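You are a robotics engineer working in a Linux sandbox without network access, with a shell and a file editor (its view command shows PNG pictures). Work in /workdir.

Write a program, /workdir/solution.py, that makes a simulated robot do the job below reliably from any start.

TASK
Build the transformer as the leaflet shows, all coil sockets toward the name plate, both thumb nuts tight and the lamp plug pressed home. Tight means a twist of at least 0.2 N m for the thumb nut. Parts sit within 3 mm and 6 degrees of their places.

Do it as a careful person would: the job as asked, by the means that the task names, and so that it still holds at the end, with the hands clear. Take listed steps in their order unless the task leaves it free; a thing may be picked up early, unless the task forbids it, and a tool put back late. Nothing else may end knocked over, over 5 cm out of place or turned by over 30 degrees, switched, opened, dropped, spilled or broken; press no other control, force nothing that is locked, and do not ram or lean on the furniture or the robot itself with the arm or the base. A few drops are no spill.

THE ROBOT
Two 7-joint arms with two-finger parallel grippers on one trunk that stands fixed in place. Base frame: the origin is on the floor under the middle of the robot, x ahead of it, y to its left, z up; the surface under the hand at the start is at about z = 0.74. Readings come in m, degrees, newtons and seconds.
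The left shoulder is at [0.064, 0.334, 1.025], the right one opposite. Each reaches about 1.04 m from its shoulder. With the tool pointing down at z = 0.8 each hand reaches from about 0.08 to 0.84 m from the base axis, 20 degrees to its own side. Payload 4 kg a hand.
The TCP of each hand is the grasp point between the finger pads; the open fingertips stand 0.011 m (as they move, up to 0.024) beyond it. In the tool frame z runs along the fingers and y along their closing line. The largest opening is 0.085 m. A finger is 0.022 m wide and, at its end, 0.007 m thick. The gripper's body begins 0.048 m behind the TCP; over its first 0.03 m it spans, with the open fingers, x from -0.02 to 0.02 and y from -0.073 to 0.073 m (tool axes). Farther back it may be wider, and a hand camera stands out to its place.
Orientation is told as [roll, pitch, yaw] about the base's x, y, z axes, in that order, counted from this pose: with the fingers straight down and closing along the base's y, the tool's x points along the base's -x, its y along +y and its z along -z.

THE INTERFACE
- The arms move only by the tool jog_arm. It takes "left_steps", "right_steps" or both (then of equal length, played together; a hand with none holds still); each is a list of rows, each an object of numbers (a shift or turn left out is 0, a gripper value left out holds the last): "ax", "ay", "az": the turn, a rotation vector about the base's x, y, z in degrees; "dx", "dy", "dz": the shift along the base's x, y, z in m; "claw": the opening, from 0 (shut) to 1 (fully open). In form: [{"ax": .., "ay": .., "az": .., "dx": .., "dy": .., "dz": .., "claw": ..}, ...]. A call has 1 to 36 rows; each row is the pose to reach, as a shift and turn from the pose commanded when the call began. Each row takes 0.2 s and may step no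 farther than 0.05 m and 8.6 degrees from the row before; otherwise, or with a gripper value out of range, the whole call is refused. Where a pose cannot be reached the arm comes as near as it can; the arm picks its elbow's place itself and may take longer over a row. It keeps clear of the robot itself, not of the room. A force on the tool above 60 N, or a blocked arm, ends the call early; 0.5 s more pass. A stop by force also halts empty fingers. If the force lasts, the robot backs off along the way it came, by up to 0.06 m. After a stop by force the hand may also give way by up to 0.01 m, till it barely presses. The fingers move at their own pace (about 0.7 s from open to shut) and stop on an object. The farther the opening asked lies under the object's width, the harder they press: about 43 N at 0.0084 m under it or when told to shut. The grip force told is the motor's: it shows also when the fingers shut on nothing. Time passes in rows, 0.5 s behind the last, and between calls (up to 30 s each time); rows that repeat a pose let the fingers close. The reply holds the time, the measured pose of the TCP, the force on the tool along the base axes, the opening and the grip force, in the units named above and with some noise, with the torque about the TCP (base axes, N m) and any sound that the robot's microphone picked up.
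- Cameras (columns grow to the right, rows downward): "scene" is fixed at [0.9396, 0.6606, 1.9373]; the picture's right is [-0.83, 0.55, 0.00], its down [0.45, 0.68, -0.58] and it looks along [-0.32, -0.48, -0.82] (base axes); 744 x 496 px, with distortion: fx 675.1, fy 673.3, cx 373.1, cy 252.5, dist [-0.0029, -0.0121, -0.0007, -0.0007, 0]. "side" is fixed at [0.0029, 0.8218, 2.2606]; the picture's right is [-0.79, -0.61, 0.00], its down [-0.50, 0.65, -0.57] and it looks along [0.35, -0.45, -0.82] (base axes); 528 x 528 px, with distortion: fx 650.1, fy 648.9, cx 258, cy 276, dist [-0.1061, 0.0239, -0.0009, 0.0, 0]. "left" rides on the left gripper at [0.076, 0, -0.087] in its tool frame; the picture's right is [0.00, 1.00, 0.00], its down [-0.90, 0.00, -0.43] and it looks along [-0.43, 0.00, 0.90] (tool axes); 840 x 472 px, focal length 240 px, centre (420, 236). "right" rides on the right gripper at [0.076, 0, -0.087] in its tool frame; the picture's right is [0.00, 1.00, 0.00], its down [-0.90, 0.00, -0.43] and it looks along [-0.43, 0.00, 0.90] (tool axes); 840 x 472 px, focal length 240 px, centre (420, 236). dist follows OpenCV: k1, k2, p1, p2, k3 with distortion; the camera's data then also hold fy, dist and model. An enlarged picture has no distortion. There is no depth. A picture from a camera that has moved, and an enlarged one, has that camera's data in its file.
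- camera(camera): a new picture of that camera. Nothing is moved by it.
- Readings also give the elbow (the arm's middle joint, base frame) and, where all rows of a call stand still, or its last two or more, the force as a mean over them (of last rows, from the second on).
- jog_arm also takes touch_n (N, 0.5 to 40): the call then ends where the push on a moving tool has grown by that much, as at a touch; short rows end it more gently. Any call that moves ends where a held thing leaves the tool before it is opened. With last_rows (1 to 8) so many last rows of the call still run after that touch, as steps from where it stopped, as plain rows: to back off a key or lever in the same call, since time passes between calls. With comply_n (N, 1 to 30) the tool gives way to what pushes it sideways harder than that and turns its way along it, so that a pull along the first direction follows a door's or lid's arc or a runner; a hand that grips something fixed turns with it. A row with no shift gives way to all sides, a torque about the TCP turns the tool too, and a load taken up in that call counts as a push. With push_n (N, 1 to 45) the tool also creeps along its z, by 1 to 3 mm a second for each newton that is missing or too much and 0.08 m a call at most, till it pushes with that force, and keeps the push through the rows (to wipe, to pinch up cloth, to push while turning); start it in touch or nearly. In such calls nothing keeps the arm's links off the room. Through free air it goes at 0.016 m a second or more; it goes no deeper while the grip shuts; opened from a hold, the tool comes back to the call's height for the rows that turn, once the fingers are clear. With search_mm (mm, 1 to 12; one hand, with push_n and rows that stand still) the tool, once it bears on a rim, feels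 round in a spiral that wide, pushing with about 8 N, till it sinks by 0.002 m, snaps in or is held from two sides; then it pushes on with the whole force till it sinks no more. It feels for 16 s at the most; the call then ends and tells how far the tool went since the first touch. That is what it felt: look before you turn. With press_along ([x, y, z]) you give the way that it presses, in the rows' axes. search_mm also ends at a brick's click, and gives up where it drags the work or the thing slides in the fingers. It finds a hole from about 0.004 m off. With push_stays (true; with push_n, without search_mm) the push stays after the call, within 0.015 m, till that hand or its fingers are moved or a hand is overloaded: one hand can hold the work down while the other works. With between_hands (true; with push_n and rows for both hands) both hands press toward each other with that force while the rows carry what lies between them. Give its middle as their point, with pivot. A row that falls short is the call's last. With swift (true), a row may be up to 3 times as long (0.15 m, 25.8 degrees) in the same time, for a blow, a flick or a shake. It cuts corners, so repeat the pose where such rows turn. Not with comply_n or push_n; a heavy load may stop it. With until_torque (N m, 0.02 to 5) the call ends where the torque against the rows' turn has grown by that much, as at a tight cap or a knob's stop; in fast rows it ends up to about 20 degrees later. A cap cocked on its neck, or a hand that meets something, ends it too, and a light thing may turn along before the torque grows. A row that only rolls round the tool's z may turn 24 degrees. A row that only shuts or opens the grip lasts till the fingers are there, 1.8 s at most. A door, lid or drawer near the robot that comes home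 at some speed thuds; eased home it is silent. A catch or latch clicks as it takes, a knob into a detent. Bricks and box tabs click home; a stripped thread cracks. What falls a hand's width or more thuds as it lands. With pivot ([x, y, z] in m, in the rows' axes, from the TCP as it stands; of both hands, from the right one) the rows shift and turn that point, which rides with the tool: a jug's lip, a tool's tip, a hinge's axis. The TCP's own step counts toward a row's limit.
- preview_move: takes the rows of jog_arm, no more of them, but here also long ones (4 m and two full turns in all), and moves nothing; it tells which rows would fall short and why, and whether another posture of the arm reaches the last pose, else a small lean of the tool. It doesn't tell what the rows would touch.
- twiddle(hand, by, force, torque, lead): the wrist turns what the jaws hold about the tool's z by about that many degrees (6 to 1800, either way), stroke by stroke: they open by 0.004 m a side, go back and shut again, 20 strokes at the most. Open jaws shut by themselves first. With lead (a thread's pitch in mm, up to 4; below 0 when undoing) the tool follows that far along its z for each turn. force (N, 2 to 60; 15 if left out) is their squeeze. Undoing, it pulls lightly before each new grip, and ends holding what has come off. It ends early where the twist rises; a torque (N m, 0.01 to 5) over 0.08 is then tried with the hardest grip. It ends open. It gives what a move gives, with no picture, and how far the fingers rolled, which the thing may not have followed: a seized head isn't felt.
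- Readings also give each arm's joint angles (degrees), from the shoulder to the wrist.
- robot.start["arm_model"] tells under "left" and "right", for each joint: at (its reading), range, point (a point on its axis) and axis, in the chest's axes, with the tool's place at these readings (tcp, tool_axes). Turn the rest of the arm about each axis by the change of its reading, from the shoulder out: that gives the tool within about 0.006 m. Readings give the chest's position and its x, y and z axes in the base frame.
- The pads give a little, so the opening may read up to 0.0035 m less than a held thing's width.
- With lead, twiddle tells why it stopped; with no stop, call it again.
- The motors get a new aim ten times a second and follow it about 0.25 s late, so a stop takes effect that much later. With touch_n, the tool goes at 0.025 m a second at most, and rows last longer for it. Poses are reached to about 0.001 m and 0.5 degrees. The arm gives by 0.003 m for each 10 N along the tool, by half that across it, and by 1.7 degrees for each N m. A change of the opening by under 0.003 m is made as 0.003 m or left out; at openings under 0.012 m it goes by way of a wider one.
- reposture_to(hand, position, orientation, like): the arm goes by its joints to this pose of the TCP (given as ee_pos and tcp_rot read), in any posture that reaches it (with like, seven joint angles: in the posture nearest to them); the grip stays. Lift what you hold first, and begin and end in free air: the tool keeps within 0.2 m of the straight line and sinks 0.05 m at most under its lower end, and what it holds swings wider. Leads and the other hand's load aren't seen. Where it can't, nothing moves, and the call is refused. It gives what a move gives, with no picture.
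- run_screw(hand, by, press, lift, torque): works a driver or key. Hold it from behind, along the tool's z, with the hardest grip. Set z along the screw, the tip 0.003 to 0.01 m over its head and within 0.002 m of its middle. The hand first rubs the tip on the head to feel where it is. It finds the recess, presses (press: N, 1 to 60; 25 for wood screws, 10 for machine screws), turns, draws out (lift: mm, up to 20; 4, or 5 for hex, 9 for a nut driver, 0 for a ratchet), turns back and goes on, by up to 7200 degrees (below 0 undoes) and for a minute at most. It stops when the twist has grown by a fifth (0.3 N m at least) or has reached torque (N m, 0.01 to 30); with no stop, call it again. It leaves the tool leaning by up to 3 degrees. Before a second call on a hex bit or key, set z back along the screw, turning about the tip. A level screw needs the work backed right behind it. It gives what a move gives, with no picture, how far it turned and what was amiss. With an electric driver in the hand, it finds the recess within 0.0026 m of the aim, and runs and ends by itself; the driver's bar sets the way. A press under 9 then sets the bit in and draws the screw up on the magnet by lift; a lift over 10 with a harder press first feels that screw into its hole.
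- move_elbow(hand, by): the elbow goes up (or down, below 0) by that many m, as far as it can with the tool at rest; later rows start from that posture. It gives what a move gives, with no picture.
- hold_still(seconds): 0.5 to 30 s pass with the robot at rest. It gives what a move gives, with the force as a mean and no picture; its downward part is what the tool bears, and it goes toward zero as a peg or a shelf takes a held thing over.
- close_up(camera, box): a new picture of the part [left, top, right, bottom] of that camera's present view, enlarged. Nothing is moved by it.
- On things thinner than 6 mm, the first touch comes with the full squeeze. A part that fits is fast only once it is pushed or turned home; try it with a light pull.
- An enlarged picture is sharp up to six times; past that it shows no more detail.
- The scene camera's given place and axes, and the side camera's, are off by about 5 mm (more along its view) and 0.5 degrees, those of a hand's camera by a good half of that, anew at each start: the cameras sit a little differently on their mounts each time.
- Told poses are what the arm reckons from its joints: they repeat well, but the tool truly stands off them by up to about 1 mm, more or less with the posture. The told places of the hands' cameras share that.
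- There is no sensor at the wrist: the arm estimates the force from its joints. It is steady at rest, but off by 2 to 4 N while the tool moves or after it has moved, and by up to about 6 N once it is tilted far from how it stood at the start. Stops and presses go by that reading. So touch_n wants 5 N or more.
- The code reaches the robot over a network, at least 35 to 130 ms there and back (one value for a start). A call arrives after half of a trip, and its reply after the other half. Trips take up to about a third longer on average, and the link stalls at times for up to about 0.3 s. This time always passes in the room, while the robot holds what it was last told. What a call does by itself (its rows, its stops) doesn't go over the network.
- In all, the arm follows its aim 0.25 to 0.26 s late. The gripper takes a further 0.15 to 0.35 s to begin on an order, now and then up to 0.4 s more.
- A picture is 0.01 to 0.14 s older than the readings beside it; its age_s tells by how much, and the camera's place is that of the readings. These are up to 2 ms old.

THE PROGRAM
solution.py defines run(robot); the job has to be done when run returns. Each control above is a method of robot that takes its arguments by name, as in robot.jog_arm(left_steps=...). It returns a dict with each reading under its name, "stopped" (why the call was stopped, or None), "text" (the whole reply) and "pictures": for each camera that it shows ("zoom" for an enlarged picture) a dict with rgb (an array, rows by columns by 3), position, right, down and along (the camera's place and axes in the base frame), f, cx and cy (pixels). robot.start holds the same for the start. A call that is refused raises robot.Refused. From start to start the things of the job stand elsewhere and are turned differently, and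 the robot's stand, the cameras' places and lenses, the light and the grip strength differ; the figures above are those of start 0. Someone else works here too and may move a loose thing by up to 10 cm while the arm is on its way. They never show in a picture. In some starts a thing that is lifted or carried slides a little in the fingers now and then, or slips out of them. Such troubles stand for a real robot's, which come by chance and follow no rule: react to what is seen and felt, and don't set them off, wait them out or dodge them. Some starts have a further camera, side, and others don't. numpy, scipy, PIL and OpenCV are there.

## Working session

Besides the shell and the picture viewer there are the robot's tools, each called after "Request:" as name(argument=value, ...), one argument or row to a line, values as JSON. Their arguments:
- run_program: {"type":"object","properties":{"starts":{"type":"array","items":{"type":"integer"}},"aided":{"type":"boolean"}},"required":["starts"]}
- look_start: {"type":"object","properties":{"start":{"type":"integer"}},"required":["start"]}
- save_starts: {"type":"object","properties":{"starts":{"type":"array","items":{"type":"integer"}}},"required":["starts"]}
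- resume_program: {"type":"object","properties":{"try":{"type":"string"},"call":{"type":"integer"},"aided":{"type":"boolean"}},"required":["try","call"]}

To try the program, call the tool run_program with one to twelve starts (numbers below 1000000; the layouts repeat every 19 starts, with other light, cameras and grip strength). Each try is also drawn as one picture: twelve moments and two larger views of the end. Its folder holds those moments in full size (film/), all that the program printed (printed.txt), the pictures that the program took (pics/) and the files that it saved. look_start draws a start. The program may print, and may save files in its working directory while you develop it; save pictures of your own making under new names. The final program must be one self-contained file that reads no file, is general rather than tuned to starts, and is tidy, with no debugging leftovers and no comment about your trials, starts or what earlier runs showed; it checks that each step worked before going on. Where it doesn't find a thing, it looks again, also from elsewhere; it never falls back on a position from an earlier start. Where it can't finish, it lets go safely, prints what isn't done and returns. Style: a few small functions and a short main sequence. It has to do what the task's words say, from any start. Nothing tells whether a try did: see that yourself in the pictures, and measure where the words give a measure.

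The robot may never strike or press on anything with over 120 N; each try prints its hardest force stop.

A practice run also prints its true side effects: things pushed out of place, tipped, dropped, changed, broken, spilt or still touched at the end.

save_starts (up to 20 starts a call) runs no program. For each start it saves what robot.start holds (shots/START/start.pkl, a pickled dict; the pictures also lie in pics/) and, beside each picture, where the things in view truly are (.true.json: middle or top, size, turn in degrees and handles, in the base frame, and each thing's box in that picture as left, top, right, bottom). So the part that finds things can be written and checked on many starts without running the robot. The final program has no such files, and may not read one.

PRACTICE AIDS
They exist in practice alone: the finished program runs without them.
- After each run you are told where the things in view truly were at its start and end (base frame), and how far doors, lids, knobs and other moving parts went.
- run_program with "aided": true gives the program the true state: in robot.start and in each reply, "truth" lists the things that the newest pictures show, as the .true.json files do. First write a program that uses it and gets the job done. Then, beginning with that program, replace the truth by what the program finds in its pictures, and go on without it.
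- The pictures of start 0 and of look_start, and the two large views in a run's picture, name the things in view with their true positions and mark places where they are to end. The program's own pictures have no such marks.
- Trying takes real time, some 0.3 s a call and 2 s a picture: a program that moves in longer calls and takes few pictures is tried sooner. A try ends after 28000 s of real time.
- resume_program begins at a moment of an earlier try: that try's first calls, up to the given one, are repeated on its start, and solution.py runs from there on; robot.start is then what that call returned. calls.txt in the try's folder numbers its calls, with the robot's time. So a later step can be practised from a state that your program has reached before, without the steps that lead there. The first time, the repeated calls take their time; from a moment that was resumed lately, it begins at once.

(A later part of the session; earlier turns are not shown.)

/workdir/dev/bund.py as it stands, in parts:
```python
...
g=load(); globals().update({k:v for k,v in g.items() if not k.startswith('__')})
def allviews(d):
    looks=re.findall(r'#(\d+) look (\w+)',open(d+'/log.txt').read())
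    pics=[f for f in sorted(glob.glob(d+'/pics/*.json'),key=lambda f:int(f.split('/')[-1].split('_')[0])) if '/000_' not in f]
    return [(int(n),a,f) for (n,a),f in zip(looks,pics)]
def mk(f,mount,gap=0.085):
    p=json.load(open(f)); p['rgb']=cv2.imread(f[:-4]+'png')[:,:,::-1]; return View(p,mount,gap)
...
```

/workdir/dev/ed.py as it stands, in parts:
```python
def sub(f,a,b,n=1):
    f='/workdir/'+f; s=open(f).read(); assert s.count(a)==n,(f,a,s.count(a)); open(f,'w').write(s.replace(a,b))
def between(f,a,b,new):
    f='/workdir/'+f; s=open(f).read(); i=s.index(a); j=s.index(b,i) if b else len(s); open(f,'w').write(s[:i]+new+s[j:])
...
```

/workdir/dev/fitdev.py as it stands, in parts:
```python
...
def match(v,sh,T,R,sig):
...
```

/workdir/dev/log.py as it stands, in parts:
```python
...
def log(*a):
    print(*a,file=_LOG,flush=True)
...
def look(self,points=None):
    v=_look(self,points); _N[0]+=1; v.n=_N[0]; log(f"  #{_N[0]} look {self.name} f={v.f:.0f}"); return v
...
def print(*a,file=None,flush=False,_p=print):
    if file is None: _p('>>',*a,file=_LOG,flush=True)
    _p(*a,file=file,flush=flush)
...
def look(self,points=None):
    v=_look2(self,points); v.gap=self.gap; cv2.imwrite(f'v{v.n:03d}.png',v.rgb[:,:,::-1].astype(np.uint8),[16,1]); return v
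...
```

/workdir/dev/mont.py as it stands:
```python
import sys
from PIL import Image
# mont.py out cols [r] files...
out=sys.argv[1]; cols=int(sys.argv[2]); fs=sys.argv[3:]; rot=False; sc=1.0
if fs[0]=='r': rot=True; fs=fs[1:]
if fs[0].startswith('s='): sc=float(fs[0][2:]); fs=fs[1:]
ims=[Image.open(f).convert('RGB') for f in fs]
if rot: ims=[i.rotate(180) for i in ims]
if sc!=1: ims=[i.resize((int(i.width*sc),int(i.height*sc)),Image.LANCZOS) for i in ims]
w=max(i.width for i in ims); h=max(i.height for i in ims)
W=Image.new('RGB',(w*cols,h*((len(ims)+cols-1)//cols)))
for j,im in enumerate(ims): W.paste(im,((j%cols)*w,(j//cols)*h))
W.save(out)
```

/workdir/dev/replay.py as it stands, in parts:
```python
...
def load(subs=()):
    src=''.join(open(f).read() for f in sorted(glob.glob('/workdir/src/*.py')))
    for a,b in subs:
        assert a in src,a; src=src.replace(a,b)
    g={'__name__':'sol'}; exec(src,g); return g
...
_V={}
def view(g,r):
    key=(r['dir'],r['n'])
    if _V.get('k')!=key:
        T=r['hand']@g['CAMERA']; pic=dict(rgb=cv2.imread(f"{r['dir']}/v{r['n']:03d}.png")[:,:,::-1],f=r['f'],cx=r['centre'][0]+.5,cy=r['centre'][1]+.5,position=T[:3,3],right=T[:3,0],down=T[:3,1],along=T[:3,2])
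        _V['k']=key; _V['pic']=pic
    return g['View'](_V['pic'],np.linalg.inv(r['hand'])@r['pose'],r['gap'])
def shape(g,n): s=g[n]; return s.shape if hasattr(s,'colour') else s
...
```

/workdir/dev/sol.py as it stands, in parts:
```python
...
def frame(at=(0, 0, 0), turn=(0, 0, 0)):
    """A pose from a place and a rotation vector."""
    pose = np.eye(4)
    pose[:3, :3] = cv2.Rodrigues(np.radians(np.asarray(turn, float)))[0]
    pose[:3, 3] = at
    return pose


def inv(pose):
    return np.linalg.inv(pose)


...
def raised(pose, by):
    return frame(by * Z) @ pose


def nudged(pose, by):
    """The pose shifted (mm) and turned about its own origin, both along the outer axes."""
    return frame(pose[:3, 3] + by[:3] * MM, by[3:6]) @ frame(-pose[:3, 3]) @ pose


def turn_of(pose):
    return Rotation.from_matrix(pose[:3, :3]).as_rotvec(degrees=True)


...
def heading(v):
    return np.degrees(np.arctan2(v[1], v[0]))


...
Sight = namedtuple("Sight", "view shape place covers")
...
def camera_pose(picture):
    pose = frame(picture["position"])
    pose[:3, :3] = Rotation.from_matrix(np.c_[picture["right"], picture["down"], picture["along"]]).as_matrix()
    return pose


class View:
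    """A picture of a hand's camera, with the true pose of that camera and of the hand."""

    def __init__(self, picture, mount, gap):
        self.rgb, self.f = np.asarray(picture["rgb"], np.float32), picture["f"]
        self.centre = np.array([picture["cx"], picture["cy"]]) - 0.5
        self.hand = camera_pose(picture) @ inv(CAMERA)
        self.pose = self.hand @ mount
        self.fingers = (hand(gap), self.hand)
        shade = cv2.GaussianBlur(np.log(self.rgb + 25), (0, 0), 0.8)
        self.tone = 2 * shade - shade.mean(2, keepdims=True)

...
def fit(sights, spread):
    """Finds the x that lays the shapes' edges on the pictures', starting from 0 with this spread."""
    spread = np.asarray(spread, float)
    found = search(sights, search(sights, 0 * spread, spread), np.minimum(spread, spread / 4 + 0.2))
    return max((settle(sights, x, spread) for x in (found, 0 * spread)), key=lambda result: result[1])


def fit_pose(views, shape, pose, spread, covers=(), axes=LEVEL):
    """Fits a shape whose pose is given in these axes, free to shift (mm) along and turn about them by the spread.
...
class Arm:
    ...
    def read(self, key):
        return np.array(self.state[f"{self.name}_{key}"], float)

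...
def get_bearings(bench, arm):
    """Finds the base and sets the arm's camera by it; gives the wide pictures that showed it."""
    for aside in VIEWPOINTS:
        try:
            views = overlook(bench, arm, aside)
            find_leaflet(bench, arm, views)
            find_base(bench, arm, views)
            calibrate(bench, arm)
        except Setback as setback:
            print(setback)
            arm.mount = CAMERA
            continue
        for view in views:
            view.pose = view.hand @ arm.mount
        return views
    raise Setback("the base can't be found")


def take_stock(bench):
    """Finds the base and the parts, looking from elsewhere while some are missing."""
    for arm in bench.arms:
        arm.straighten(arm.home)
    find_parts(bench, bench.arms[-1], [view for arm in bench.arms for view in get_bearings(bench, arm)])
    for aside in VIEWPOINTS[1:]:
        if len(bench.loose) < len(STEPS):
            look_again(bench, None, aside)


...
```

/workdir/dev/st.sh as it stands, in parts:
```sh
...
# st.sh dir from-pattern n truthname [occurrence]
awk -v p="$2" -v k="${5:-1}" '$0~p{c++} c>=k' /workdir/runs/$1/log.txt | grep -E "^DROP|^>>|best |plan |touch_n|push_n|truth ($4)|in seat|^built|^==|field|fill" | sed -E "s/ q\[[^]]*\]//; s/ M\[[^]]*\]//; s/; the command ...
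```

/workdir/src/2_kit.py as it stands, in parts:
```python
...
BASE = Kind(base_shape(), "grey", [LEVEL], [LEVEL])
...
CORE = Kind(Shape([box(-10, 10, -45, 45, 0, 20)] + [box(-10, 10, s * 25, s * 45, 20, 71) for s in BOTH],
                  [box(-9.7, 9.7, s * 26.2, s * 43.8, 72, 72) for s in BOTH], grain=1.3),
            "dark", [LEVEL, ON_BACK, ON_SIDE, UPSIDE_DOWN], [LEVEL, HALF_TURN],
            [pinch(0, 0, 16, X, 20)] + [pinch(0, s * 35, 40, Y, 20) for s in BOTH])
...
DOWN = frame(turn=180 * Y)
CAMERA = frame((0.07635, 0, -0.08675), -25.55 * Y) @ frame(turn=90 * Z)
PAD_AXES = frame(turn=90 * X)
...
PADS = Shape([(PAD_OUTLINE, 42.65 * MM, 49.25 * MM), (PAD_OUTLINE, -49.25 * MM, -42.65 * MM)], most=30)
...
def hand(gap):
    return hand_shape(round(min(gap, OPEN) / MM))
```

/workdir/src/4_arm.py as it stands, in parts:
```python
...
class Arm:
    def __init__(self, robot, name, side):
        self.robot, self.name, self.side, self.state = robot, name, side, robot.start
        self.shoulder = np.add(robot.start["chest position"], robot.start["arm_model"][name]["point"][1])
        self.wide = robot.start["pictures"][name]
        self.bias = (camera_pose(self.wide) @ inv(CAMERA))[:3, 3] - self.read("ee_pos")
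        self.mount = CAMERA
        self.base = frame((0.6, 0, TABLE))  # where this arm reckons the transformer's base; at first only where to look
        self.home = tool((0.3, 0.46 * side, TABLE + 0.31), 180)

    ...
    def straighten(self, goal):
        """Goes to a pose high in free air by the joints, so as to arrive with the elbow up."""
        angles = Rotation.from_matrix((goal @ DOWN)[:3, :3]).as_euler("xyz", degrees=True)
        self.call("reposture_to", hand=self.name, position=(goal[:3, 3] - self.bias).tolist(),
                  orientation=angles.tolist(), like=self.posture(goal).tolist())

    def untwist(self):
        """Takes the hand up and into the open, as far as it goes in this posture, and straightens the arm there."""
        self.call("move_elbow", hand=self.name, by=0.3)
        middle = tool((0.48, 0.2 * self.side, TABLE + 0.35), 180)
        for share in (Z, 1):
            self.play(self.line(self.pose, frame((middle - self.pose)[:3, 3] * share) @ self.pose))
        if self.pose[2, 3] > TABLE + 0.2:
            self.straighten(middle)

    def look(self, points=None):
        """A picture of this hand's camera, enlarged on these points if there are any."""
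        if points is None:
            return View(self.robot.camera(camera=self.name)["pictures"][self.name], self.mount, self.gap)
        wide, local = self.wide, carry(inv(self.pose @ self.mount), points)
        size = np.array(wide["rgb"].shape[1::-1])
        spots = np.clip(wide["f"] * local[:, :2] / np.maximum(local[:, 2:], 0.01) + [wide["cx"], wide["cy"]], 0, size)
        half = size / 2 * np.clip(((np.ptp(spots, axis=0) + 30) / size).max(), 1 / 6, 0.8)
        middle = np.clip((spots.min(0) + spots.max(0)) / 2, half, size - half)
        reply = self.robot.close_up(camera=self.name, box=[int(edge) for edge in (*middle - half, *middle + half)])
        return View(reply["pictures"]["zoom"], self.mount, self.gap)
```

```bash
cd /workdir; d=runs/029_start58; ls $d/f0[0-5]*.jpg | head -30 | tr '\n' ' '; sed -n 1,110p $d/log.txt | grep -vE "truth (red|green|yellow|iron|clamp|thumb|lamp|blue|white|black|parts)" | sed -E 's/ q\[[^]]*\]//; s/ M\[[^]]*\]//; s/stopped in.*//; s/ L0.*//' | cut -c1-170 | tail -42
```

```text
runs/029_start58/f010_PADS.jpg runs/029_start58/f011_BASE.jpg runs/029_start58/f014_PADS.jpg runs/029_start58/f015_BASE.jpg runs/029_start58/f026_PADS.jpg runs/029_start58/f027_BASE.jpg runs/029_start58/f030_PADS.jpg runs/029_start58/f031_BASE.jpg runs/029_start58/f038_CORE.jpg runs/029_start58/f042_CORE.jpg runs/029_start58/f046_BASE.jpg runs/029_start58/f046_CORE.jpg runs/029_start58/f053_BASE.jpg runs/029_start58/f053_CORE.jpg runs/029_start58/f055_BASE.jpg runs/029_start58/f055_CORE.jpg   #40 t95.9 l jog_14 {'touch_n': 10} -> [772.9 248.1 770.6] [   0.4    0.2 -102. ] F[ 0.2 -1.2  1.1] g38.0/0.1
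       truth horseshoe core (774, 246, 776) -102.0 (90, 20, 72) {'tilt': 0, 'foot_top_z': [0.74, 0.812]}
  #41 t97.8 l jog_4  -> [772.6 248.2 770.8] [   0.2    0.2 -102. ] F[ 0.1 -0.4  0.6] g20.0/37.3
  #42 look left f=404
     best CORE of 1 #0 q=0.43 e=37/-999 [-405.6  706.8  738.6] [  0.22   0.33 -90.63] d=[0.08 0.13 0.06] 0.1s
     best CORE of 7 #0 q=0.46 e=52/5 [-405.9  706.9  739.4] [ -0.37   0.39 -90.5 ] d=[0.18 0.18 0.88] 0.5s
     best CORE of 7 #1 q=0.71 e=91/24 [-403.2  706.6  736.5] [ -0.26   0.24 -90.08] d=[ 2.85  0.07 -2.07] 0.5s
       truth horseshoe core (774, 246, 810) -102.0 (90, 20, 72) {'tilt': 0, 'foot_top_z': [0.774, 0.846]}
  #43 t100.7 l jog_6  -> [772.8 248.1 805.3] [   0.2    0.2 -102. ] F[-0.1 -1.2 -5.8] g20.0/37.2
       truth horseshoe core (689, 121, 937) 156.0 (90, 20, 72) {'tilt': 0, 'foot_top_z': [0.901, 0.973]}
  #44 t105.3 l jog_19  -> [688.8 119.5 931.9] [ -0.1  -0.1 155.7] F[ 0.1 -1.4 -5.5] g20.0/36.7
       truth horseshoe core (637, 39, 841) 90.0 (90, 20, 72) {'tilt': 0, 'foot_top_z': [0.804, 0.877]}
  #45 t109.0 l jog_16  -> [635.2  36.8 835.8] [ 0.2 -0.2 90.1] F[-0.5 -0.5 -5.3] g20.0/37.2
  #46 look left f=387
     best CORE of 1 #0 q=0.63 e=80/-999 [  37.9 -637.3  801.2] [  0.24   0.31 -90.03] d=[-0.09 -0.   -0.05] 0.4s
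     best CORE of 7 #1 q=0.63 e=83/31 [  37.9 -637.3  801. ] [  0.25   0.31 -90.04] d=[-0.02  0.   -0.28] 2.7s
     best CORE of 7 #0 q=0.65 e=84/52 [  37.8 -637.3  801.2] [  0.41   0.28 -90.04] d=[-0.22  0.01 -0.07] 2.2s
     fit BASE q=0.49 x=[-0.07 -1.69 -0.25  0.03  0.01  0.11] n=361 0.3s
       truth horseshoe core (637, 39, 815) 90.0 (90, 20, 72) {'tilt': 0, 'foot_top_z': [0.779, 0.851]}
  #47 t112.5 l jog_7  -> [635.   36.1 810.3] [-0.1  0.2 90.1] F[ 0.5 -1.  -4. ] g20.0/37.2
       truth horseshoe core (638, 37, 808) 90.0 (90, 20, 72) {'tilt': 0, 'foot_top_z': [0.772, 0.844]}
  #48 t114.5 l jog_12 {'touch_n': 18} -> [636.1  35.1 802.9] [-0.1  0.2 90.1] F[-0.9  0.7 -3.2] g20.0/36.9
       truth horseshoe core (636, 40, 788) 90.0 (90, 20, 72) {'tilt': 0, 'foot_top_z': [0.752, 0.824]}
  #49 t121.6 l jog_3 {'push_n': 15, 'press_along': [0, 0, -1], 'search_mm': 4} -> [633.6  37.5 783. ] [ 0.4 -0.9 90.1] F[ 0.5 -0.2 -3.7] g20.0/37.0
       truth horseshoe core (635, 40, 788) 90.0 (90, 20, 72) {'tilt': 0, 'foot_top_z': [0.752, 0.824]}
  #50 t123.4 l jog_4  -> [633.6  37.5 782.9] [ 0.4 -0.9 90.1] F[1.9 0.5 1.1] g29.6/0.1
  #51 t125.6 l jog_8  -> [633.4  37.2 833. ] [ 0.3 -0.9 90.1] F[-0.8 -0.8  0.1] g29.6/0.0
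  #52 t128.0 l jog_9  -> [635.5  40.4 876.4] [  0.   -0.2 119.8] F[-0.4  0.2  0.6] g85.2/0.0
  #53 look left f=700
     fit BASE q=0.52 x=[ 0.5  -0.8   0.41  0.03  0.03  0.02] n=794 0.2s
  #54 t133.3 l jog_22  -> [635.7  40.2 876.6] [   0.2    0.3 -120.1] F[ 1.4 -0.9  0.3] g85.2/0.1
  #55 look left f=701
     fit BASE q=0.46 x=[ 0.49  0.74  0.22 -0.02  0.02 -0.01] n=813 0.2s
     best CORE of 5 #0 q=0.51 e=234/56 [635.3  40.4 749.9] [ 0.26  0.63 -0.17] d=[ 0.55 -0.26 -0.64] 1.2s
     best CORE of 5 #0 q=0.51 e=235/41 [635.3  40.3 749.9] [ 0.19  0.64 -0.17] d=[ 0.55 -0.29 -0.6 ] 1.2s
   in seat [ 0.2 -0.1 -0.6] [ 0.24  0.51 -0.03]
built core [ 0.2 -0.1 11.4] [ 0.24  0.51 -0.03]
== red coil
checkpoint 55
   plan red coil at [ 730.8 -101.3  740. ] [   0.    0. -165.]: right w55 [ 734.2 -100.4  776.2] [ -0.  -0. 105.] -> [631.6  75.7 808.2] [ -0.1    0.07 -90.1 ] 0.1s
  #56 t140.5 l jog_22  -> [ 392.4  344.6 1008.2] [  -0.2    0.1 -163.2] F[-0.9 -1.2  1.7] g85.2/0.1
  #57 t143.5 l jog_12  -> [ 299.8  460.1 1049.7] [  -0.4   -0.1 -179.7] F[ 1.1 -0.3  0.8] g85.2/0.0
```

```bash
cd /workdir; d=runs/029_start58; python3 dev/mont.py /tmp/m.png 2 s=1 $d/f010_PADS.jpg $d/f026_PADS.jpg $d/f011_BASE.jpg $d/f046_CORE.jpg; grep -h "fit PADS+PADS" runs/0{22,23,25,27,28,29}_*/log.txt | sed -E 's/.*q=([0-9.]+) x=\[ *(\S+) +(\S+) +(\S+).*/\4 \2 \3 \1/' | sort -n | awk '{printf "%s(%s,%s;%s) ",$1,$2,$3,$4}' | cut -c1-4000
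```

```text
-7.57(2.02,-0.93;0.66) -6.9(-0.18,-1.08;0.68) -6.89(-0.18,-1.09;0.68) -6.88(-0.18,-1.09;0.68) -6.87(-0.19,-1.09;0.68) -6.87(-0.19,-1.09;0.68) -6.81(0.5,-2.37;0.67) -6.8(0.48,-2.37;0.67) -5.64(3.93,-0.48;0.65) -5.64(3.93,-0.48;0.66) -5.43(0.6,-0.8;0.68) -5.43(0.6,-0.81;0.69) -5.42(0.59,-0.8;0.68) -5.38(1.99,-0.43;0.69) -5.36(1.98,-0.44;0.68) -5.21(-0.55,0.39;0.67) -5.2(-0.56,0.39;0.66) -4.25(2.03,0.86;0.68) -4.25(2.04,0.87;0.67) -3.75(3.62,0.98;0.68) -3.73(3.62,1.;0.67) -3.48(0.3,2.08;0.71) -3.48(0.91,-2.2;0.68) -3.48(0.91,-2.2;0.68) -3.1(1.37,0.68;0.70) -3.08(1.37,0.67;0.70) -3.02(-0.33,0.7;0.67) -3.01(-0.34,0.7;0.67) -2.93(0.5,0.88;0.67) -2.93(0.51,0.89;0.67) -2.82(2.8,4.02;0.65) -2.81(2.79,4.02;0.65) -2.69(-2.21,-2.15;0.67) -2.69(-2.22,-2.15;0.67) -2.69(1.45,0.11;0.68) -2.68(1.43,0.12;0.70) -2.37(1.48,3.57;0.69) -2.37(1.48,3.57;0.70) -2.3(2.54,-0.13;0.68) -2.3(2.54,-0.14;0.68) -2.29(2.53,-0.14;0.68) -2.25(4.86,0.17;0.68) -2.25(4.86,0.18;0.68) -2.23(-0.96,-2.78;0.70) -2.23(0.78,0.61;0.70) -2.22(-0.97,-2.78;0.70) -2.22(0.77,0.61;0.70) -2.22(0.77,0.61;0.70) -2.18(0.24,0.9;0.70) -2.18(0.24,0.9;0.70) -2.13(3.37,-0.62;0.71) -2.13(3.38,-0.62;0.72) -2.11(3.36,-0.62;0.71) -1.97(0.06,0.17;0.68) -1.96(0.06,0.17;0.68) -1.85(-1.35,0.45;0.70) -1.85(-1.35,0.46;0.70) -1.54(2.65,-1.9;0.68) -1.53(0.03,-1.23;0.70) -1.53(0.03,-1.23;0.70) -1.53(0.04,-1.22;0.71) -1.52(2.64,-1.91;0.68) -1.32(0.44,0.31;0.69) -1.32(0.45,0.31;0.69) -1.23(3.07,0.28;0.69) -1.23(3.07,0.28;0.70) -1.05(1.64,-2.64;0.68) -1.03(1.64,-2.65;0.68) -1.02(1.16,1.71;0.67) -1.01(1.14,1.71;0.67) -0.98(0.7,-1.51;0.71) -0.89(0.01,2.37;0.69) -0.88(0.01,2.37;0.69) -0.53(-0.33,-3.37;0.69) -0.53(-0.33,-3.37;0.69) -0.46(-0.55,1.13;0.67) -0.46(-0.57,1.12;0.67) -0.44(0.6,-1.17;0.69) -0.44(0.6,-1.17;0.69) -0.39(1.53,0.08;0.70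) -0.39(1.53,0.08;0.70) -0.26(0.74,1.25;0.70) -0.22(2.89,-2.36;0.71) -0.21(2.89,-2.36;0.71) 0.02(1.49,4.43;0.74) 0.02(1.85,-1.22;0.69) 0.03(1.84,-1.22;0.69) 0.04(1.48,4.42;0.75) 0.18(0.55,-0.17;0.71) 0.18(0.56,-0.16;0.71) 0.18(0.56,-0.17;0.71) 0.19(0.55,-0.17;0.71) 0.19(0.55,-0.17;0.72) 0.24(2.31,0.97;0.68) 0.25(2.31,0.97;0.68) 0.44(-0.53,1.12;0.71) 0.45(-0.53,1.11;0.72) 0.45(-0.53,1.12;0.72) 0.53(2.15,-0.55;0.68) 0.54(2.14,-0.54;0.69) 0.63(1.42,0.58;0.70) 0.64(1.42,0.58;0.70) 0.69(2.74,-0.74;0.65) 0.7(2.73,-0.75;0.65) 0.72(0.53,-2.03;0.70) 0.72(0.53,-2.04;0.70) 0.78(-0.94,1.25;0.71) 0.8(-0.97,1.24;0.71) 0.85(-3.39,-4.14;0.73) 0.91(0.74,2.1;0.69) 0.99(-1.9,-1.24;0.72) 1.(-1.9,-1.23;0.73) 1.3(-4.81,-1.92;0.74) 1.43(-1.6,-1.34;0.68) 1.44(-1.6,-1.33;0.69) 1.69(-2.77,-0.7;0.69) 1.69(-2.77,-0.71;0.69) 1.77(-0.59,1.34;0.75) 1.78(-0.58,1.34;0.75) 1.99(-4.57,0.46;0.73) 1.99(-4.58,0.45;0.73) 2.01(-4.57,0.46;0.73) 2.09(-1.34,-2.07;0.76) 2.1(-1.35,-2.06;0.76) 2.18(-3.88,-0.74;0.75) 2.4(-1.73,2.84;0.75) 2.41(-1.74,2.83;0.75) 2.95(-0.11,0.91;0.68) 2.96(-0.11,0.91;0.69) 2.97(-1.43,1.51;0.75) 3.1(-4.32,1.71;0.73) 3.1(-4.32,1.71;0.73) 3.13(-4.55,-0.7;0.73) 3.14(-4.57,-0.71;0.73) 3.25(-5.14,1.18;0.76) 3.27(-5.14,1.18;0.76) 3.41(2.51,-1.35;0.73) 3.94(-0.71,1.35;0.77) 3.94(-0.72,1.36;0.75) 5.03(0.43,-1.4;0.71) 5.04(0.43,-1.39;0.71) 5.04(0.43,-1.39;0.71) 5.41(-4.3,-0.31;0.79) 5.41(-4.3,-0.31;0.79) 
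```

View /tmp/m.png

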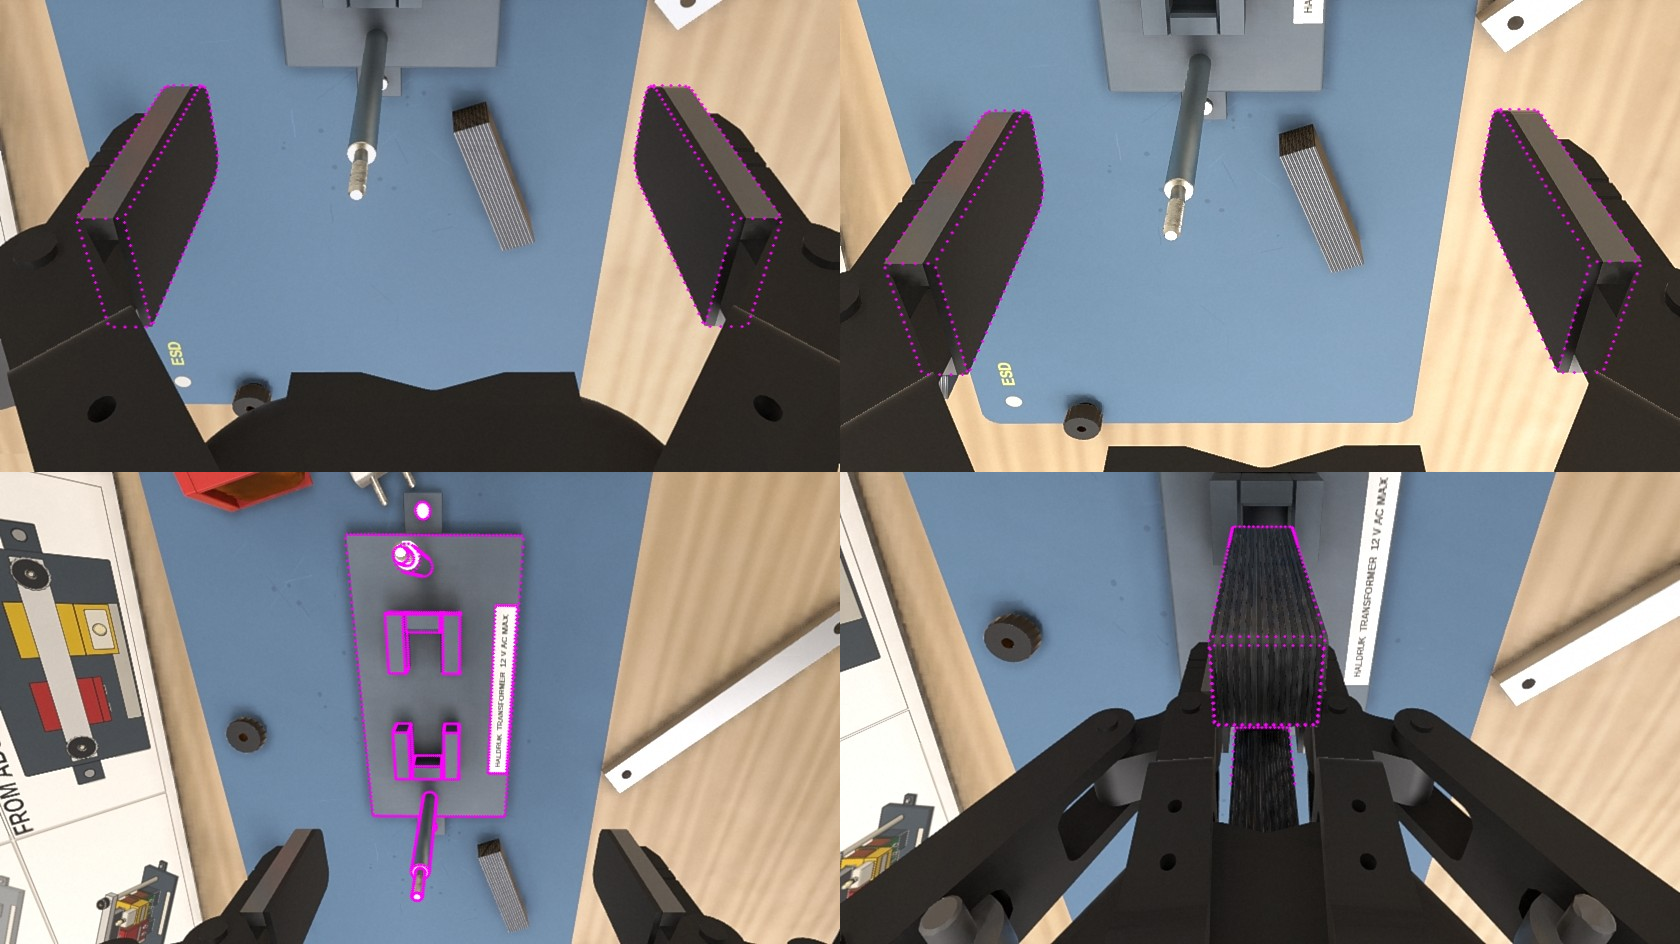

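```bash
cd /workdir; cat dev/bund.py | head -60; grep -E "look left" -B1 runs/029_start58/log.txt | grep -E "^  #" | sed -E 's/ F\[.*//' | head -24 | cut -c1-120
```

```text
from replay import *
import re,json
np.set_printoptions(precision=2,suppress=True,linewidth=200)
g=load(); globals().update({k:v for k,v in g.items() if not k.startswith('__')})
def allviews(d):
    looks=re.findall(r'#(\d+) look (\w+)',open(d+'/log.txt').read())
    pics=[f for f in sorted(glob.glob(d+'/pics/*.json'),key=lambda f:int(f.split('/')[-1].split('_')[0])) if '/000_' not in f]
    return [(int(n),a,f) for (n,a),f in zip(looks,pics)]
def mk(f,mount,gap=0.085):
    p=json.load(open(f)); p['rgb']=cv2.imread(f[:-4]+'png')[:,:,::-1]; return View(p,mount,gap)
if __name__=='__main__':
  d='/workdir/runs/'+sys.argv[1]; side=sys.argv[2]
  cks=sorted(glob.glob(d+'/ck*.pkl'),key=lambda f:int(re.findall(r'ck(\d+)',f)[0]))
  CK=[pickle.load(open(c,'rb')) for c in cks]; A=[a for a in CK[0]['arms'] if a['name']==side][0]
  V=allviews(d)
  for n,a,f in V[:int(sys.argv[3])]:
    if a!=side: continue
    v=mk(f,A['mount']); built=([c for c in CK if c['n']<=n] or CK[:1])[-1]['bench']['built']
    px=v.pixels(A['base'][:3,3]+[0,0,.012])
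    if not (100<px[0]<740 and 50<px[1]<420) or v.f<300: continue
    covers=[(STEPS[k].kind.shape,A['base']@p) for k,p in built.items()]
    r=fit_pose([v],BASE.shape,A['base'],(2,2,2,.1,.1,.3),covers)
    print(n,round(v.f),'cam',(v.pose[:3,3]-A['base'][:3,3])*1000,'yaw',round(heading(v.hand[:,1])-90),'q %.2f'%r.quality,(r.pose[:3,3]-A['base'][:3,3])*1000, 'abs',r.pose[:3,3]*1000)
  #4 t19.2 l jog_9  -> [ 459.9  169.9 1039.9] [  0.1   0.1 179.9]
  #5 look left f=240
  #7 t23.7 l jog_3  -> [ 659.9  169.7 1040. ] [   0.1   15.1 -179.9]
  #8 look left f=240
  #9 t28.7 l jog_18  -> [610.1  46.3 940.4] [-0.1  0.2 90.2]
  #10 look left f=637
  #11 look left f=403
  #13 t35.9 l jog_8  -> [609.7  46.6 939.5] [  0.1  -0.3 -90.2]
  #14 look left f=637
  #15 look left f=400
  #37 t89.9 l jog_2  -> [770.3 245.2 842.4] [  -0.4   -0.  -105.1]
  #38 look left f=499
  #41 t97.8 l jog_4  -> [772.6 248.2 770.8] [   0.2    0.2 -102. ]
  #42 look left f=404
  #45 t109.0 l jog_16  -> [635.2  36.8 835.8] [ 0.2 -0.2 90.1]
  #46 look left f=387
  #52 t128.0 l jog_9  -> [635.5  40.4 876.4] [  0.   -0.2 119.8]
  #53 look left f=700
  #54 t133.3 l jog_22  -> [635.7  40.2 876.6] [   0.2    0.3 -120.1]
  #55 look left f=701
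  #81 t197.6 l jog_7  -> [ 460.9  170.1 1038.4] [  0.2  -0.1 179.9]
  #82 look left f=240
  #83 t201.3 l jog_15  -> [ 659.3  170.1 1038.4] [   0.2   15.1 -180. ]
  #84 look left f=240
```

```bash
cd /workdir/dev; cat > bund2.py <<'EOF'
from bund import *
d='/workdir/runs/'+sys.argv[1]; side=sys.argv[2]; ns=[int(x) for x in sys.argv[3].split(',')]; pads=[int(x) for x in sys.argv[4].split(',')]
cks=sorted(glob.glob(d+'/ck*.pkl'),key=lambda f:int(re.findall(r'ck(\d+)',f)[0]))
ck=pickle.load(open(cks[1],'rb')); A=[a for a in ck['arms'] if a['name']==side][0]
V={n:f for n,a,f in allviews(d)}
print('mount',(A['mount']@inv(CAMERA))[:3,3]*1000,turn_of(A['mount']@inv(CAMERA)),'campos',A['mount'][:3,3]*1000,'base',A['base'][:3,3]*1000)
for n in ns:
    v=mk(V[n],A['mount']); cov=[(CORE.shape,A['base']@ck['bench']['built']['core'])] if n>50 else []
    if n==46: cov=[(CORE.shape,raised(A['base'],0.062)),(hand(0.02),v.hand)]
    r=fit_pose([v],BASE.shape,A['base'],(2,2,2,.3,.3,.3),cov)
    print(n,round(v.f),'hand',(v.hand[:3,3]-A['base'][:3,3])*1000,'yaw',round(heading(v.hand[:,1])-90),'q %.2f'%r.quality,(r.pose[:3,3]-A['base'][:3,3])*1000,turn_of(r.pose))
    j=json.load(open(V[n])); print({k:j[k] for k in j if k not in('position','right','down','along')})
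def run(ns,pads,spread,label):
    mount,base=A['mount'],A['base']; k=1
    for it in range(2):
        S=[]
        for n in ns+pads:
            v=mk(V[n],mount); v.f*=k; sh=PADS if n in pads else BASE.shape
            cov=[] if n in pads else [v.fingers]+([(CORE.shape,A['base']@ck['bench']['built']['core'])] if n>50 else [])
            def place(x,v=v,sh=sh,mount=mount,base=base):
                pose=v.hand@PAD_AXES if sh is PADS else nudged(base,x[6:12])
                cam=v.hand@nudged(mount,x[:6])
                return v.pose@np.diag([1+x[12]/100,1+x[12]/100,1,1])@inv(cam)@pose
            S.append(Sight(v,sh,place,cov))
        x,q=fit(S,spread); mount=nudged(mount,x[:6]); base=nudged(base,x[6:12]); k*=1+x[12]/100
    print(label,'q%.3f'%q,'campos',mount[:3,3]*1000,'turn',turn_of(mount@inv(CAMERA)),'base',base[:3,3]*1000,turn_of(base),'f',round(k,4))
b=[n for n in ns if n!=46]
run(b,[],(2,2,.01,.5,.5,.3,1,1,1,.1,.1,.3,.001),'base only')
run(b,[],(2,2,.01,.5,.5,.3,1,1,3,.1,.1,.3,1),'base only f')
run(b,pads,(2,2,2,.5,.5,.3,1,1,2,.1,.1,.3,.001),'both')
run(b,pads,(2,2,2,.5,.5,.3,1,1,3,.1,.1,.3,1),'both f')
run([],pads,(2,2,2,.01,.01,.01,.01,.01,.01,.01,.01,.01,.001),'pads')
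EOF
python3 bund2.py 029_start58 left 11,15,46,53,55 10,14 2>&1 | cut -c1-220
```

```text
mount [-0.2 -1.1 -6.9] [-0.18 -0.4  -0.06] campos [ 76.76  -1.45 -93.1 ] base [635.05  40.52 738.54]
11 403 hand [-22.38   3.73 202.17] yaw -270 q 0.47 [-0.08 -0.13 -0.33] [ 0.51  0.21 -0.15]
{'f': 403.1, 'cx': 457.7, 'cy': 305.6, 'age_s': 0.09}
15 400 hand [-23.     8.32 200.88] yaw -90 q 0.47 [-0.04  0.    0.11] [-0.34  0.14 -0.13]
{'f': 399.6, 'cx': 383.4, 'cy': 307.5, 'age_s': 0.08}
46 387 hand [ 2.43 -5.84 97.22] yaw -270 q 0.51 [-0.15 -1.7  -0.57] [ 0.12  0.32 -0.  ]
{'f': 387.3, 'cx': 419.2, 'cy': 127.3, 'age_s': 0.086}
53 700 hand [  3.98  -1.57 138.08] yaw -240 q 0.55 [ 0.58 -0.89  0.74] [ 0.17  0.23 -0.09]
{'f': 700.5, 'cx': 425.8, 'cy': 265.1, 'age_s': 0.077}
55 701 hand [  3.97   2.01 137.97] yaw -120 q 0.51 [0.54 0.81 0.39] [-0.23  0.26 -0.13]
{'f': 701.2, 'cx': 414.2, 'cy': 263.7, 'age_s': 0.082}
base only q0.491 campos [ 73.82  -1.54 -93.1 ] turn [-0.15  0.17 -0.24] base [635.02  40.49 737.54] [0.08 0.2  0.05] f 1.0
base only f q0.492 campos [ 73.75  -1.53 -93.1 ] turn [-0.15  0.16 -0.23] base [635.02  40.49 737.8 ] [0.08 0.2  0.04] f 0.9988
both q0.473 campos [ 73.76  -1.63 -93.91] turn [-0.17  0.18 -0.21] base [635.01  40.49 738.3 ] [0.08 0.21 0.01] f 1.0
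both f q0.473 campos [ 73.71  -1.74 -93.71] turn [-0.18  0.16 -0.28] base [635.01  40.52 738.51] [0.08 0.22 0.08] f 0.9983
pads q0.668 campos [ 76.75  -1.46 -93.13] turn [-0.18 -0.4  -0.06] base [635.05  40.52 738.54] [ 0.02  0.12 -0.14] f 1.0
```

```bash
cd /workdir/dev; cat > told.py <<'EOF'
from bund import *
import os
seen=set()
for d in sorted(glob.glob('/workdir/shots/*/start.pkl'),key=lambda p:int(p.split('/')[-2])):
    s=pickle.load(open(d,'rb')); out=[]
    for side in('left','right'):
        T=frame(s[side+'_ee_pos'],Rotation.from_euler('xyz',s[side+'_tcp_rot'],degrees=True).as_rotvec(degrees=True))@DOWN
        c=inv(T)@camera_pose(s['pictures'][side]); out.append(f"{(c[:3,3]-CAMERA[:3,3])*1000} {turn_of(c@inv(CAMERA))} f{s['pictures'][side]['f']}")
    print(d.split('/')[-2],*out)
EOF
python3 told.py | head -24 | cut -c1-170; cat > told2.py <<'EOF'
from bund import *
seen=set()
for d in sorted(glob.glob('/workdir/runs/02[2-9]_*')):
    k=d.split('start')[1]
    if k in seen: continue
    try: L=open(d+'/log.txt').read().split('\n')[:120]
    except FileNotFoundError: continue
    seen.add(k); V={n:f for n,a,f in allviews(d)}; P={}; out={'left':[],'right':[]}
    for l in L:
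        m=re.match(r'  #\d+ t\S+ (.) .*-> \[(.*?)\] \[(.*?)\]',l)
        if m: P[m[1]]=frame(np.array(m[2].split(),float)/1000,Rotation.from_euler('xyz',np.array(m[3].split(),float),degrees=True).as_rotvec(degrees=True))@DOWN
        m=re.match(r'  #(\d+) look (\w+) f=(6\d\d)',l)
        if m and len(out[m[2]])<2:
            h=camera_pose(json.load(open(V[int(m[1])])))@inv(CAMERA); out[m[2]].append((inv(P[m[2][0]])@h)[:3,3]*1000)
    print(k,*[f"{np.mean(v,0)}" for v in out.values()],end=' | ')
EOF
python3 told2.py | cut -c1-5000
```

```text
0 [0.95 0.57 0.05] [ 0.02 -0.03  0.02] f240.4 [ 0.4  -0.23  0.02] [ 0.08 -0.02 -0.02] f240.4
1 [-0.65  0.7   0.05] [-0.08  0.06 -0.05] f240.4 [0.3  0.8  0.22] [-0.03  0.08 -0.02] f240.4
2 [ 0.7   0.   -0.32] [ 0.08  0.   -0.08] f240.4 [ 0.2  -0.31 -0.08] [ 0.12  0.09 -0.05] f240.4
3 [ 1.05  1.   -0.25] [ 0.03  0.09 -0.08] f240.4 [ 0.6   0.1  -0.28] [ 0.05  0.15 -0.08] f240.4
4 [-0.   -0.9  -0.38] [-0.06  0.14  0.02] f240.4 [-0.3  -0.4   0.22] [-0.04  0.08 -0.04] f240.4
5 [-0.05  1.   -0.05] [ 0.03  0.03 -0.09] f240.4 [0.2  0.3  0.12] [ 0.02  0.05 -0.09] f240.4
6 [ 0.3   0.61 -0.09] [-0.06  0.23 -0.04] f240.4 [ 0.55  0.   -0.15] [-0.01  0.22  0.01] f240.4
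7 [-0.    1.03  0.02] [-0.06  0.17 -0.08] f240.4 [0.15 0.1  0.05] [-0.07  0.15 -0.07] f240.4
8 [-0.75 -0.38  0.25] [-0.03  0.05 -0.1 ] f240.4 [-0.3   0.6   0.12] [-0.04  0.07 -0.12] f240.4
9 [ 0.6  -0.97 -0.18] [0.03 0.   0.03] f240.4 [-0.3  -0.57  0.02] [ 0.02 -0.03 -0.02] f240.4
10 [-0.5   0.51 -0.08] [ 0.03 -0.   -0.  ] f240.4 [0.4  0.3  0.22] [ 0.08 -0.01 -0.  ] f240.4
11 [-1.45  0.2  -0.25] [-0.06  0.03 -0.03] f240.4 [-0.25  0.83  0.15] [-0.05  0.05  0.04] f240.4
12 [-0.6   0.7  -0.08] [-0.06  0.04 -0.13] f240.4 [0.25 0.33 0.15] [-0.07  0.01 -0.1 ] f240.4
13 [-0.45  1.03  0.15] [-0.    0.06  0.05] f240.4 [ 0.25  0.23 -0.05] [-0.03  0.02  0.07] f240.4
14 [ 0.55  0.3  -0.15] [-0.02  0.04 -0.04] f240.4 [ 0.3  -0.27  0.22] [-0.05  0.04  0.01] f240.4
15 [ 0.25 -0.8  -0.15] [-0.06 -0.01 -0.04] f240.4 [ 0.35 -0.37  0.35] [-0.06 -0.01  0.01] f240.4
16 [-0.05  0.83 -0.35] [-0.06 -0.06 -0.08] f240.4 [ 0.4   0.25 -0.22] [-0.07 -0.05 -0.06] f240.4
17 [-0.5   1.03 -0.08] [-0.08  0.2   0.01] f240.4 [-0.    0.35  0.12] [-0.07  0.2   0.  ] f240.4
18 [ 0.9   0.94 -0.38] [0.05 0.15 0.04] f240.4 [ 0.65 -0.2   0.05] [ 0.03  0.1  -0.03] f240.4
34 [-0.06  0.15 -0.38] [ 0.13  0.06 -0.25] | 40 [0.03 0.08 0.05] [ 0.14 -0.04  0.21] | 46 [ 0.07 -0.11  0.16] [ 0.99  0.01 -0.11] | 47 [ 0.03  0.   -0.07] [-0.   -0.11 -0.15] | 48 [ 0.05 -0.02  0.13] [-0.13 -0.01  0.19] | 49 [ 0.17  0.06 -0.39] [0.01 0.05 0.16] | 50 [0.08 0.01 0.14] [0.06 0.18 0.03] | 51 [-0.06  0.02  0.23] [ 0.04  0.12 -0.14] | 52 [ 0.06 -0.1  -0.27] [ 0.07  0.02 -0.17] | 53 [-0.05 -0.08  0.23] [ 0.26 -0.07 -0.21] | 54 [0.07 0.04 0.31] [ 0.17 -0.07  0.1 ] | 55 [0.1  0.14 0.31] [-0.01  0.01  0.28] | 56 [-0.06  0.01 -0.11] [ 0.11 -0.06  0.1 ] | 57 [-0.01  0.02  0.19] [ 0.12 -0.08  0.07] | 58 [ 2.26 -0.1  -0.31] [ 0.11 -0.1  -0.17]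 | 59 [ 0.19 -0.05 -0.05] [ 0.18  0.02 -0.02] | 60 [ 0.08 -0.13  0.07] [ 0.12 -0.05  0.17] | 61 [ 0.12 -0.06 -0.28] [ 0.12 -0.2   0.03] | 62 [0.16 0.12 0.2 ] [ 0.16 -0.02 -0.01] | 63 [ 0.09  0.01 -0.  ] [-0.05 -0.08 -0.17] | 64 [ 0.18 -0.1   0.51] [-0.04 -0.09  0.29] | 65 [ 0.19 -0.16 -0.02] [ 0.15 -0.12 -0.16] | 66 [ 0.18 -0.01 -0.1 ] [0.04 0.28 0.26] | 67 [0.17 0.08 0.08] [ 0.24 -0.03 -0.04] | 80 [-0.05 -0.16 -0.09] [ 0.11 -0.11 -0.03] | 81 [ 0.01  0.17 -0.26] [ 0.21 -0.11  0.64] | 82 [-0.04  0.11  0.01] [ 0.11 -0.08 -0.11] | 83 [0.06 0.28 0.26] [-0.16  0.17  0.14] | 84 [ 0.07  0.06 -0.16] [-0.1   0.09 -0.16] | 85 [ 0.02  0.11 -0.14] [ 0.08 -0.01  0.28] | 86 [0.03 0.02 0.12] [-0.05 -0.02 -0.11] | 87 [ 0.06 -0.03  0.04] [ 0.01 -0.15  0.2 ] | 88 [0.08 0.18 0.03] [-0.22  0.08  0.05] | 89 [-0.02  0.12  0.12] [0.2  0.1  0.11] | 90 [-0.01 -0.06  0.19] [ 0.03  0.16 -0.53] | 
```

```bash
cd /workdir; python3 - <<'EOF'
import pickle,glob
print({tuple(round(a) for a in pickle.load(open(f,'rb'))[s+'_tcp_rot']) for f in glob.glob('/workdir/shots/*/start.pkl') for s in ('left','right')})
EOF
cat > dev/e20.py <<'EOF'
from ed import *
sub(V,'''    def __init__(self, picture, mount, gap):''','''    def __init__(self, picture, told_mount, mount, gap):''')
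sub(V,'''        self.hand = camera_pose(picture) @ inv(CAMERA)
''','''        self.hand = camera_pose(picture) @ inv(told_mount)
''')
sub(A,'''        self.bias = (camera_pose(self.wide) @ inv(CAMERA))[:3, 3] - self.read("ee_pos")
        self.mount = CAMERA
''','''        self.bias = np.zeros(3)  # what the readings of the hand's place lack
        self.told_mount = self.mount = CAMERA  # how the camera sits on the hand, as the robot tells it and in truth
''')
sub(A,'''    def untwist(self):''','''    def begin(self):
        """Turns the hand round and takes it home; its camera's told places before and after give bias and told mount."""
        before = self.pose
        self.straighten(self.home)
        pictures = self.wide, self.robot.camera(camera=self.name)["pictures"][self.name]
        hands = [camera_pose(picture) @ inv(CAMERA) for picture in pictures]
        slopes = np.vstack([np.c_[np.eye(3), pose[:3, :3]] for pose in hands])
        offsets = (np.array(hands) - [before, self.pose])[:, :3, 3].ravel()
        self.bias, shift = np.linalg.lstsq(slopes, offsets, rcond=0.1)[0].reshape(2, 3)
        self.told_mount = self.mount = frame(shift) @ CAMERA

    def untwist(self):''')
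between(A,'''    def look(self, points=None):''','''        wide, local =''','''    def look(self, points=None):
        """A picture of this hand's camera, enlarged on these points if there are any."""
        picture = self.robot.camera(camera=self.name)["pictures"][self.name] if points is None else self.close_up(points)
        return View(picture, self.told_mount, self.mount, self.gap)

    def close_up(self, points):
''')
sub(A,'''        return View(reply["pictures"]["zoom"], self.mount, self.gap)
''','''        return reply["pictures"]["zoom"]
''')
sub(B,'''            arm.mount = CAMERA
''','''            arm.mount = arm.told_mount
''')
sub(B,'''        arm.straighten(arm.home)
''','''        arm.begin()
''')
sub('dev/replay.py',"g['View'](_V['pic'],","g['View'](_V['pic'],g['CAMERA'],")
sub('dev/bund.py',"View(p,mount,gap)","View(p,CAMERA,mount,gap)")
EOF
cd dev; python3 e20.py; cat >> log.py <<'EOF'
_begin=Arm.begin
def begin(self):
    _begin(self); _N[0]+=1; log(f"  #{_N[0]} look {self.name} begin bias {self.bias*1000} shift {(self.told_mount-CAMERA)[:3,3]*1000}")
Arm.begin=begin
EOF
cd ..; dev/build.sh log; sed -n '/def begin/,/def untwist/p;/def look/,/zoom/p' src/4_arm.py
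```

```text
{(0, 0, 0)}
    def begin(self):
        """Turns the hand round and takes it home; its camera's told places before and after give bias and told mount."""
        before = self.pose
        self.straighten(self.home)
        pictures = self.wide, self.robot.camera(camera=self.name)["pictures"][self.name]
        hands = [camera_pose(picture) @ inv(CAMERA) for picture in pictures]
        slopes = np.vstack([np.c_[np.eye(3), pose[:3, :3]] for pose in hands])
        offsets = (np.array(hands) - [before, self.pose])[:, :3, 3].ravel()
        self.bias, shift = np.linalg.lstsq(slopes, offsets, rcond=0.1)[0].reshape(2, 3)
        self.told_mount = self.mount = frame(shift) @ CAMERA

    def untwist(self):
    def look(self, points=None):
        """A picture of this hand's camera, enlarged on these points if there are any."""
        picture = self.robot.camera(camera=self.name)["pictures"][self.name] if points is None else self.close_up(points)
        return View(picture, self.told_mount, self.mount, self.gap)

    def close_up(self, points):
        wide, local = self.wide, carry(inv(self.pose @ self.mount), points)
        size = np.array(wide["rgb"].shape[1::-1])
        spots = np.clip(wide["f"] * local[:, :2] / np.maximum(local[:, 2:], 0.01) + [wide["cx"], wide["cy"]], 0, size)
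        half = size / 2 * np.clip(((np.ptp(spots, axis=0) + 30) / size).max(), 1 / 6, 0.8)
        middle = np.clip((spots.min(0) + spots.max(0)) / 2, half, size - half)
        reply = self.robot.close_up(camera=self.name, box=[int(edge) for edge in (*middle - half, *middle + half)])
        return reply["pictures"]["zoom"]
```

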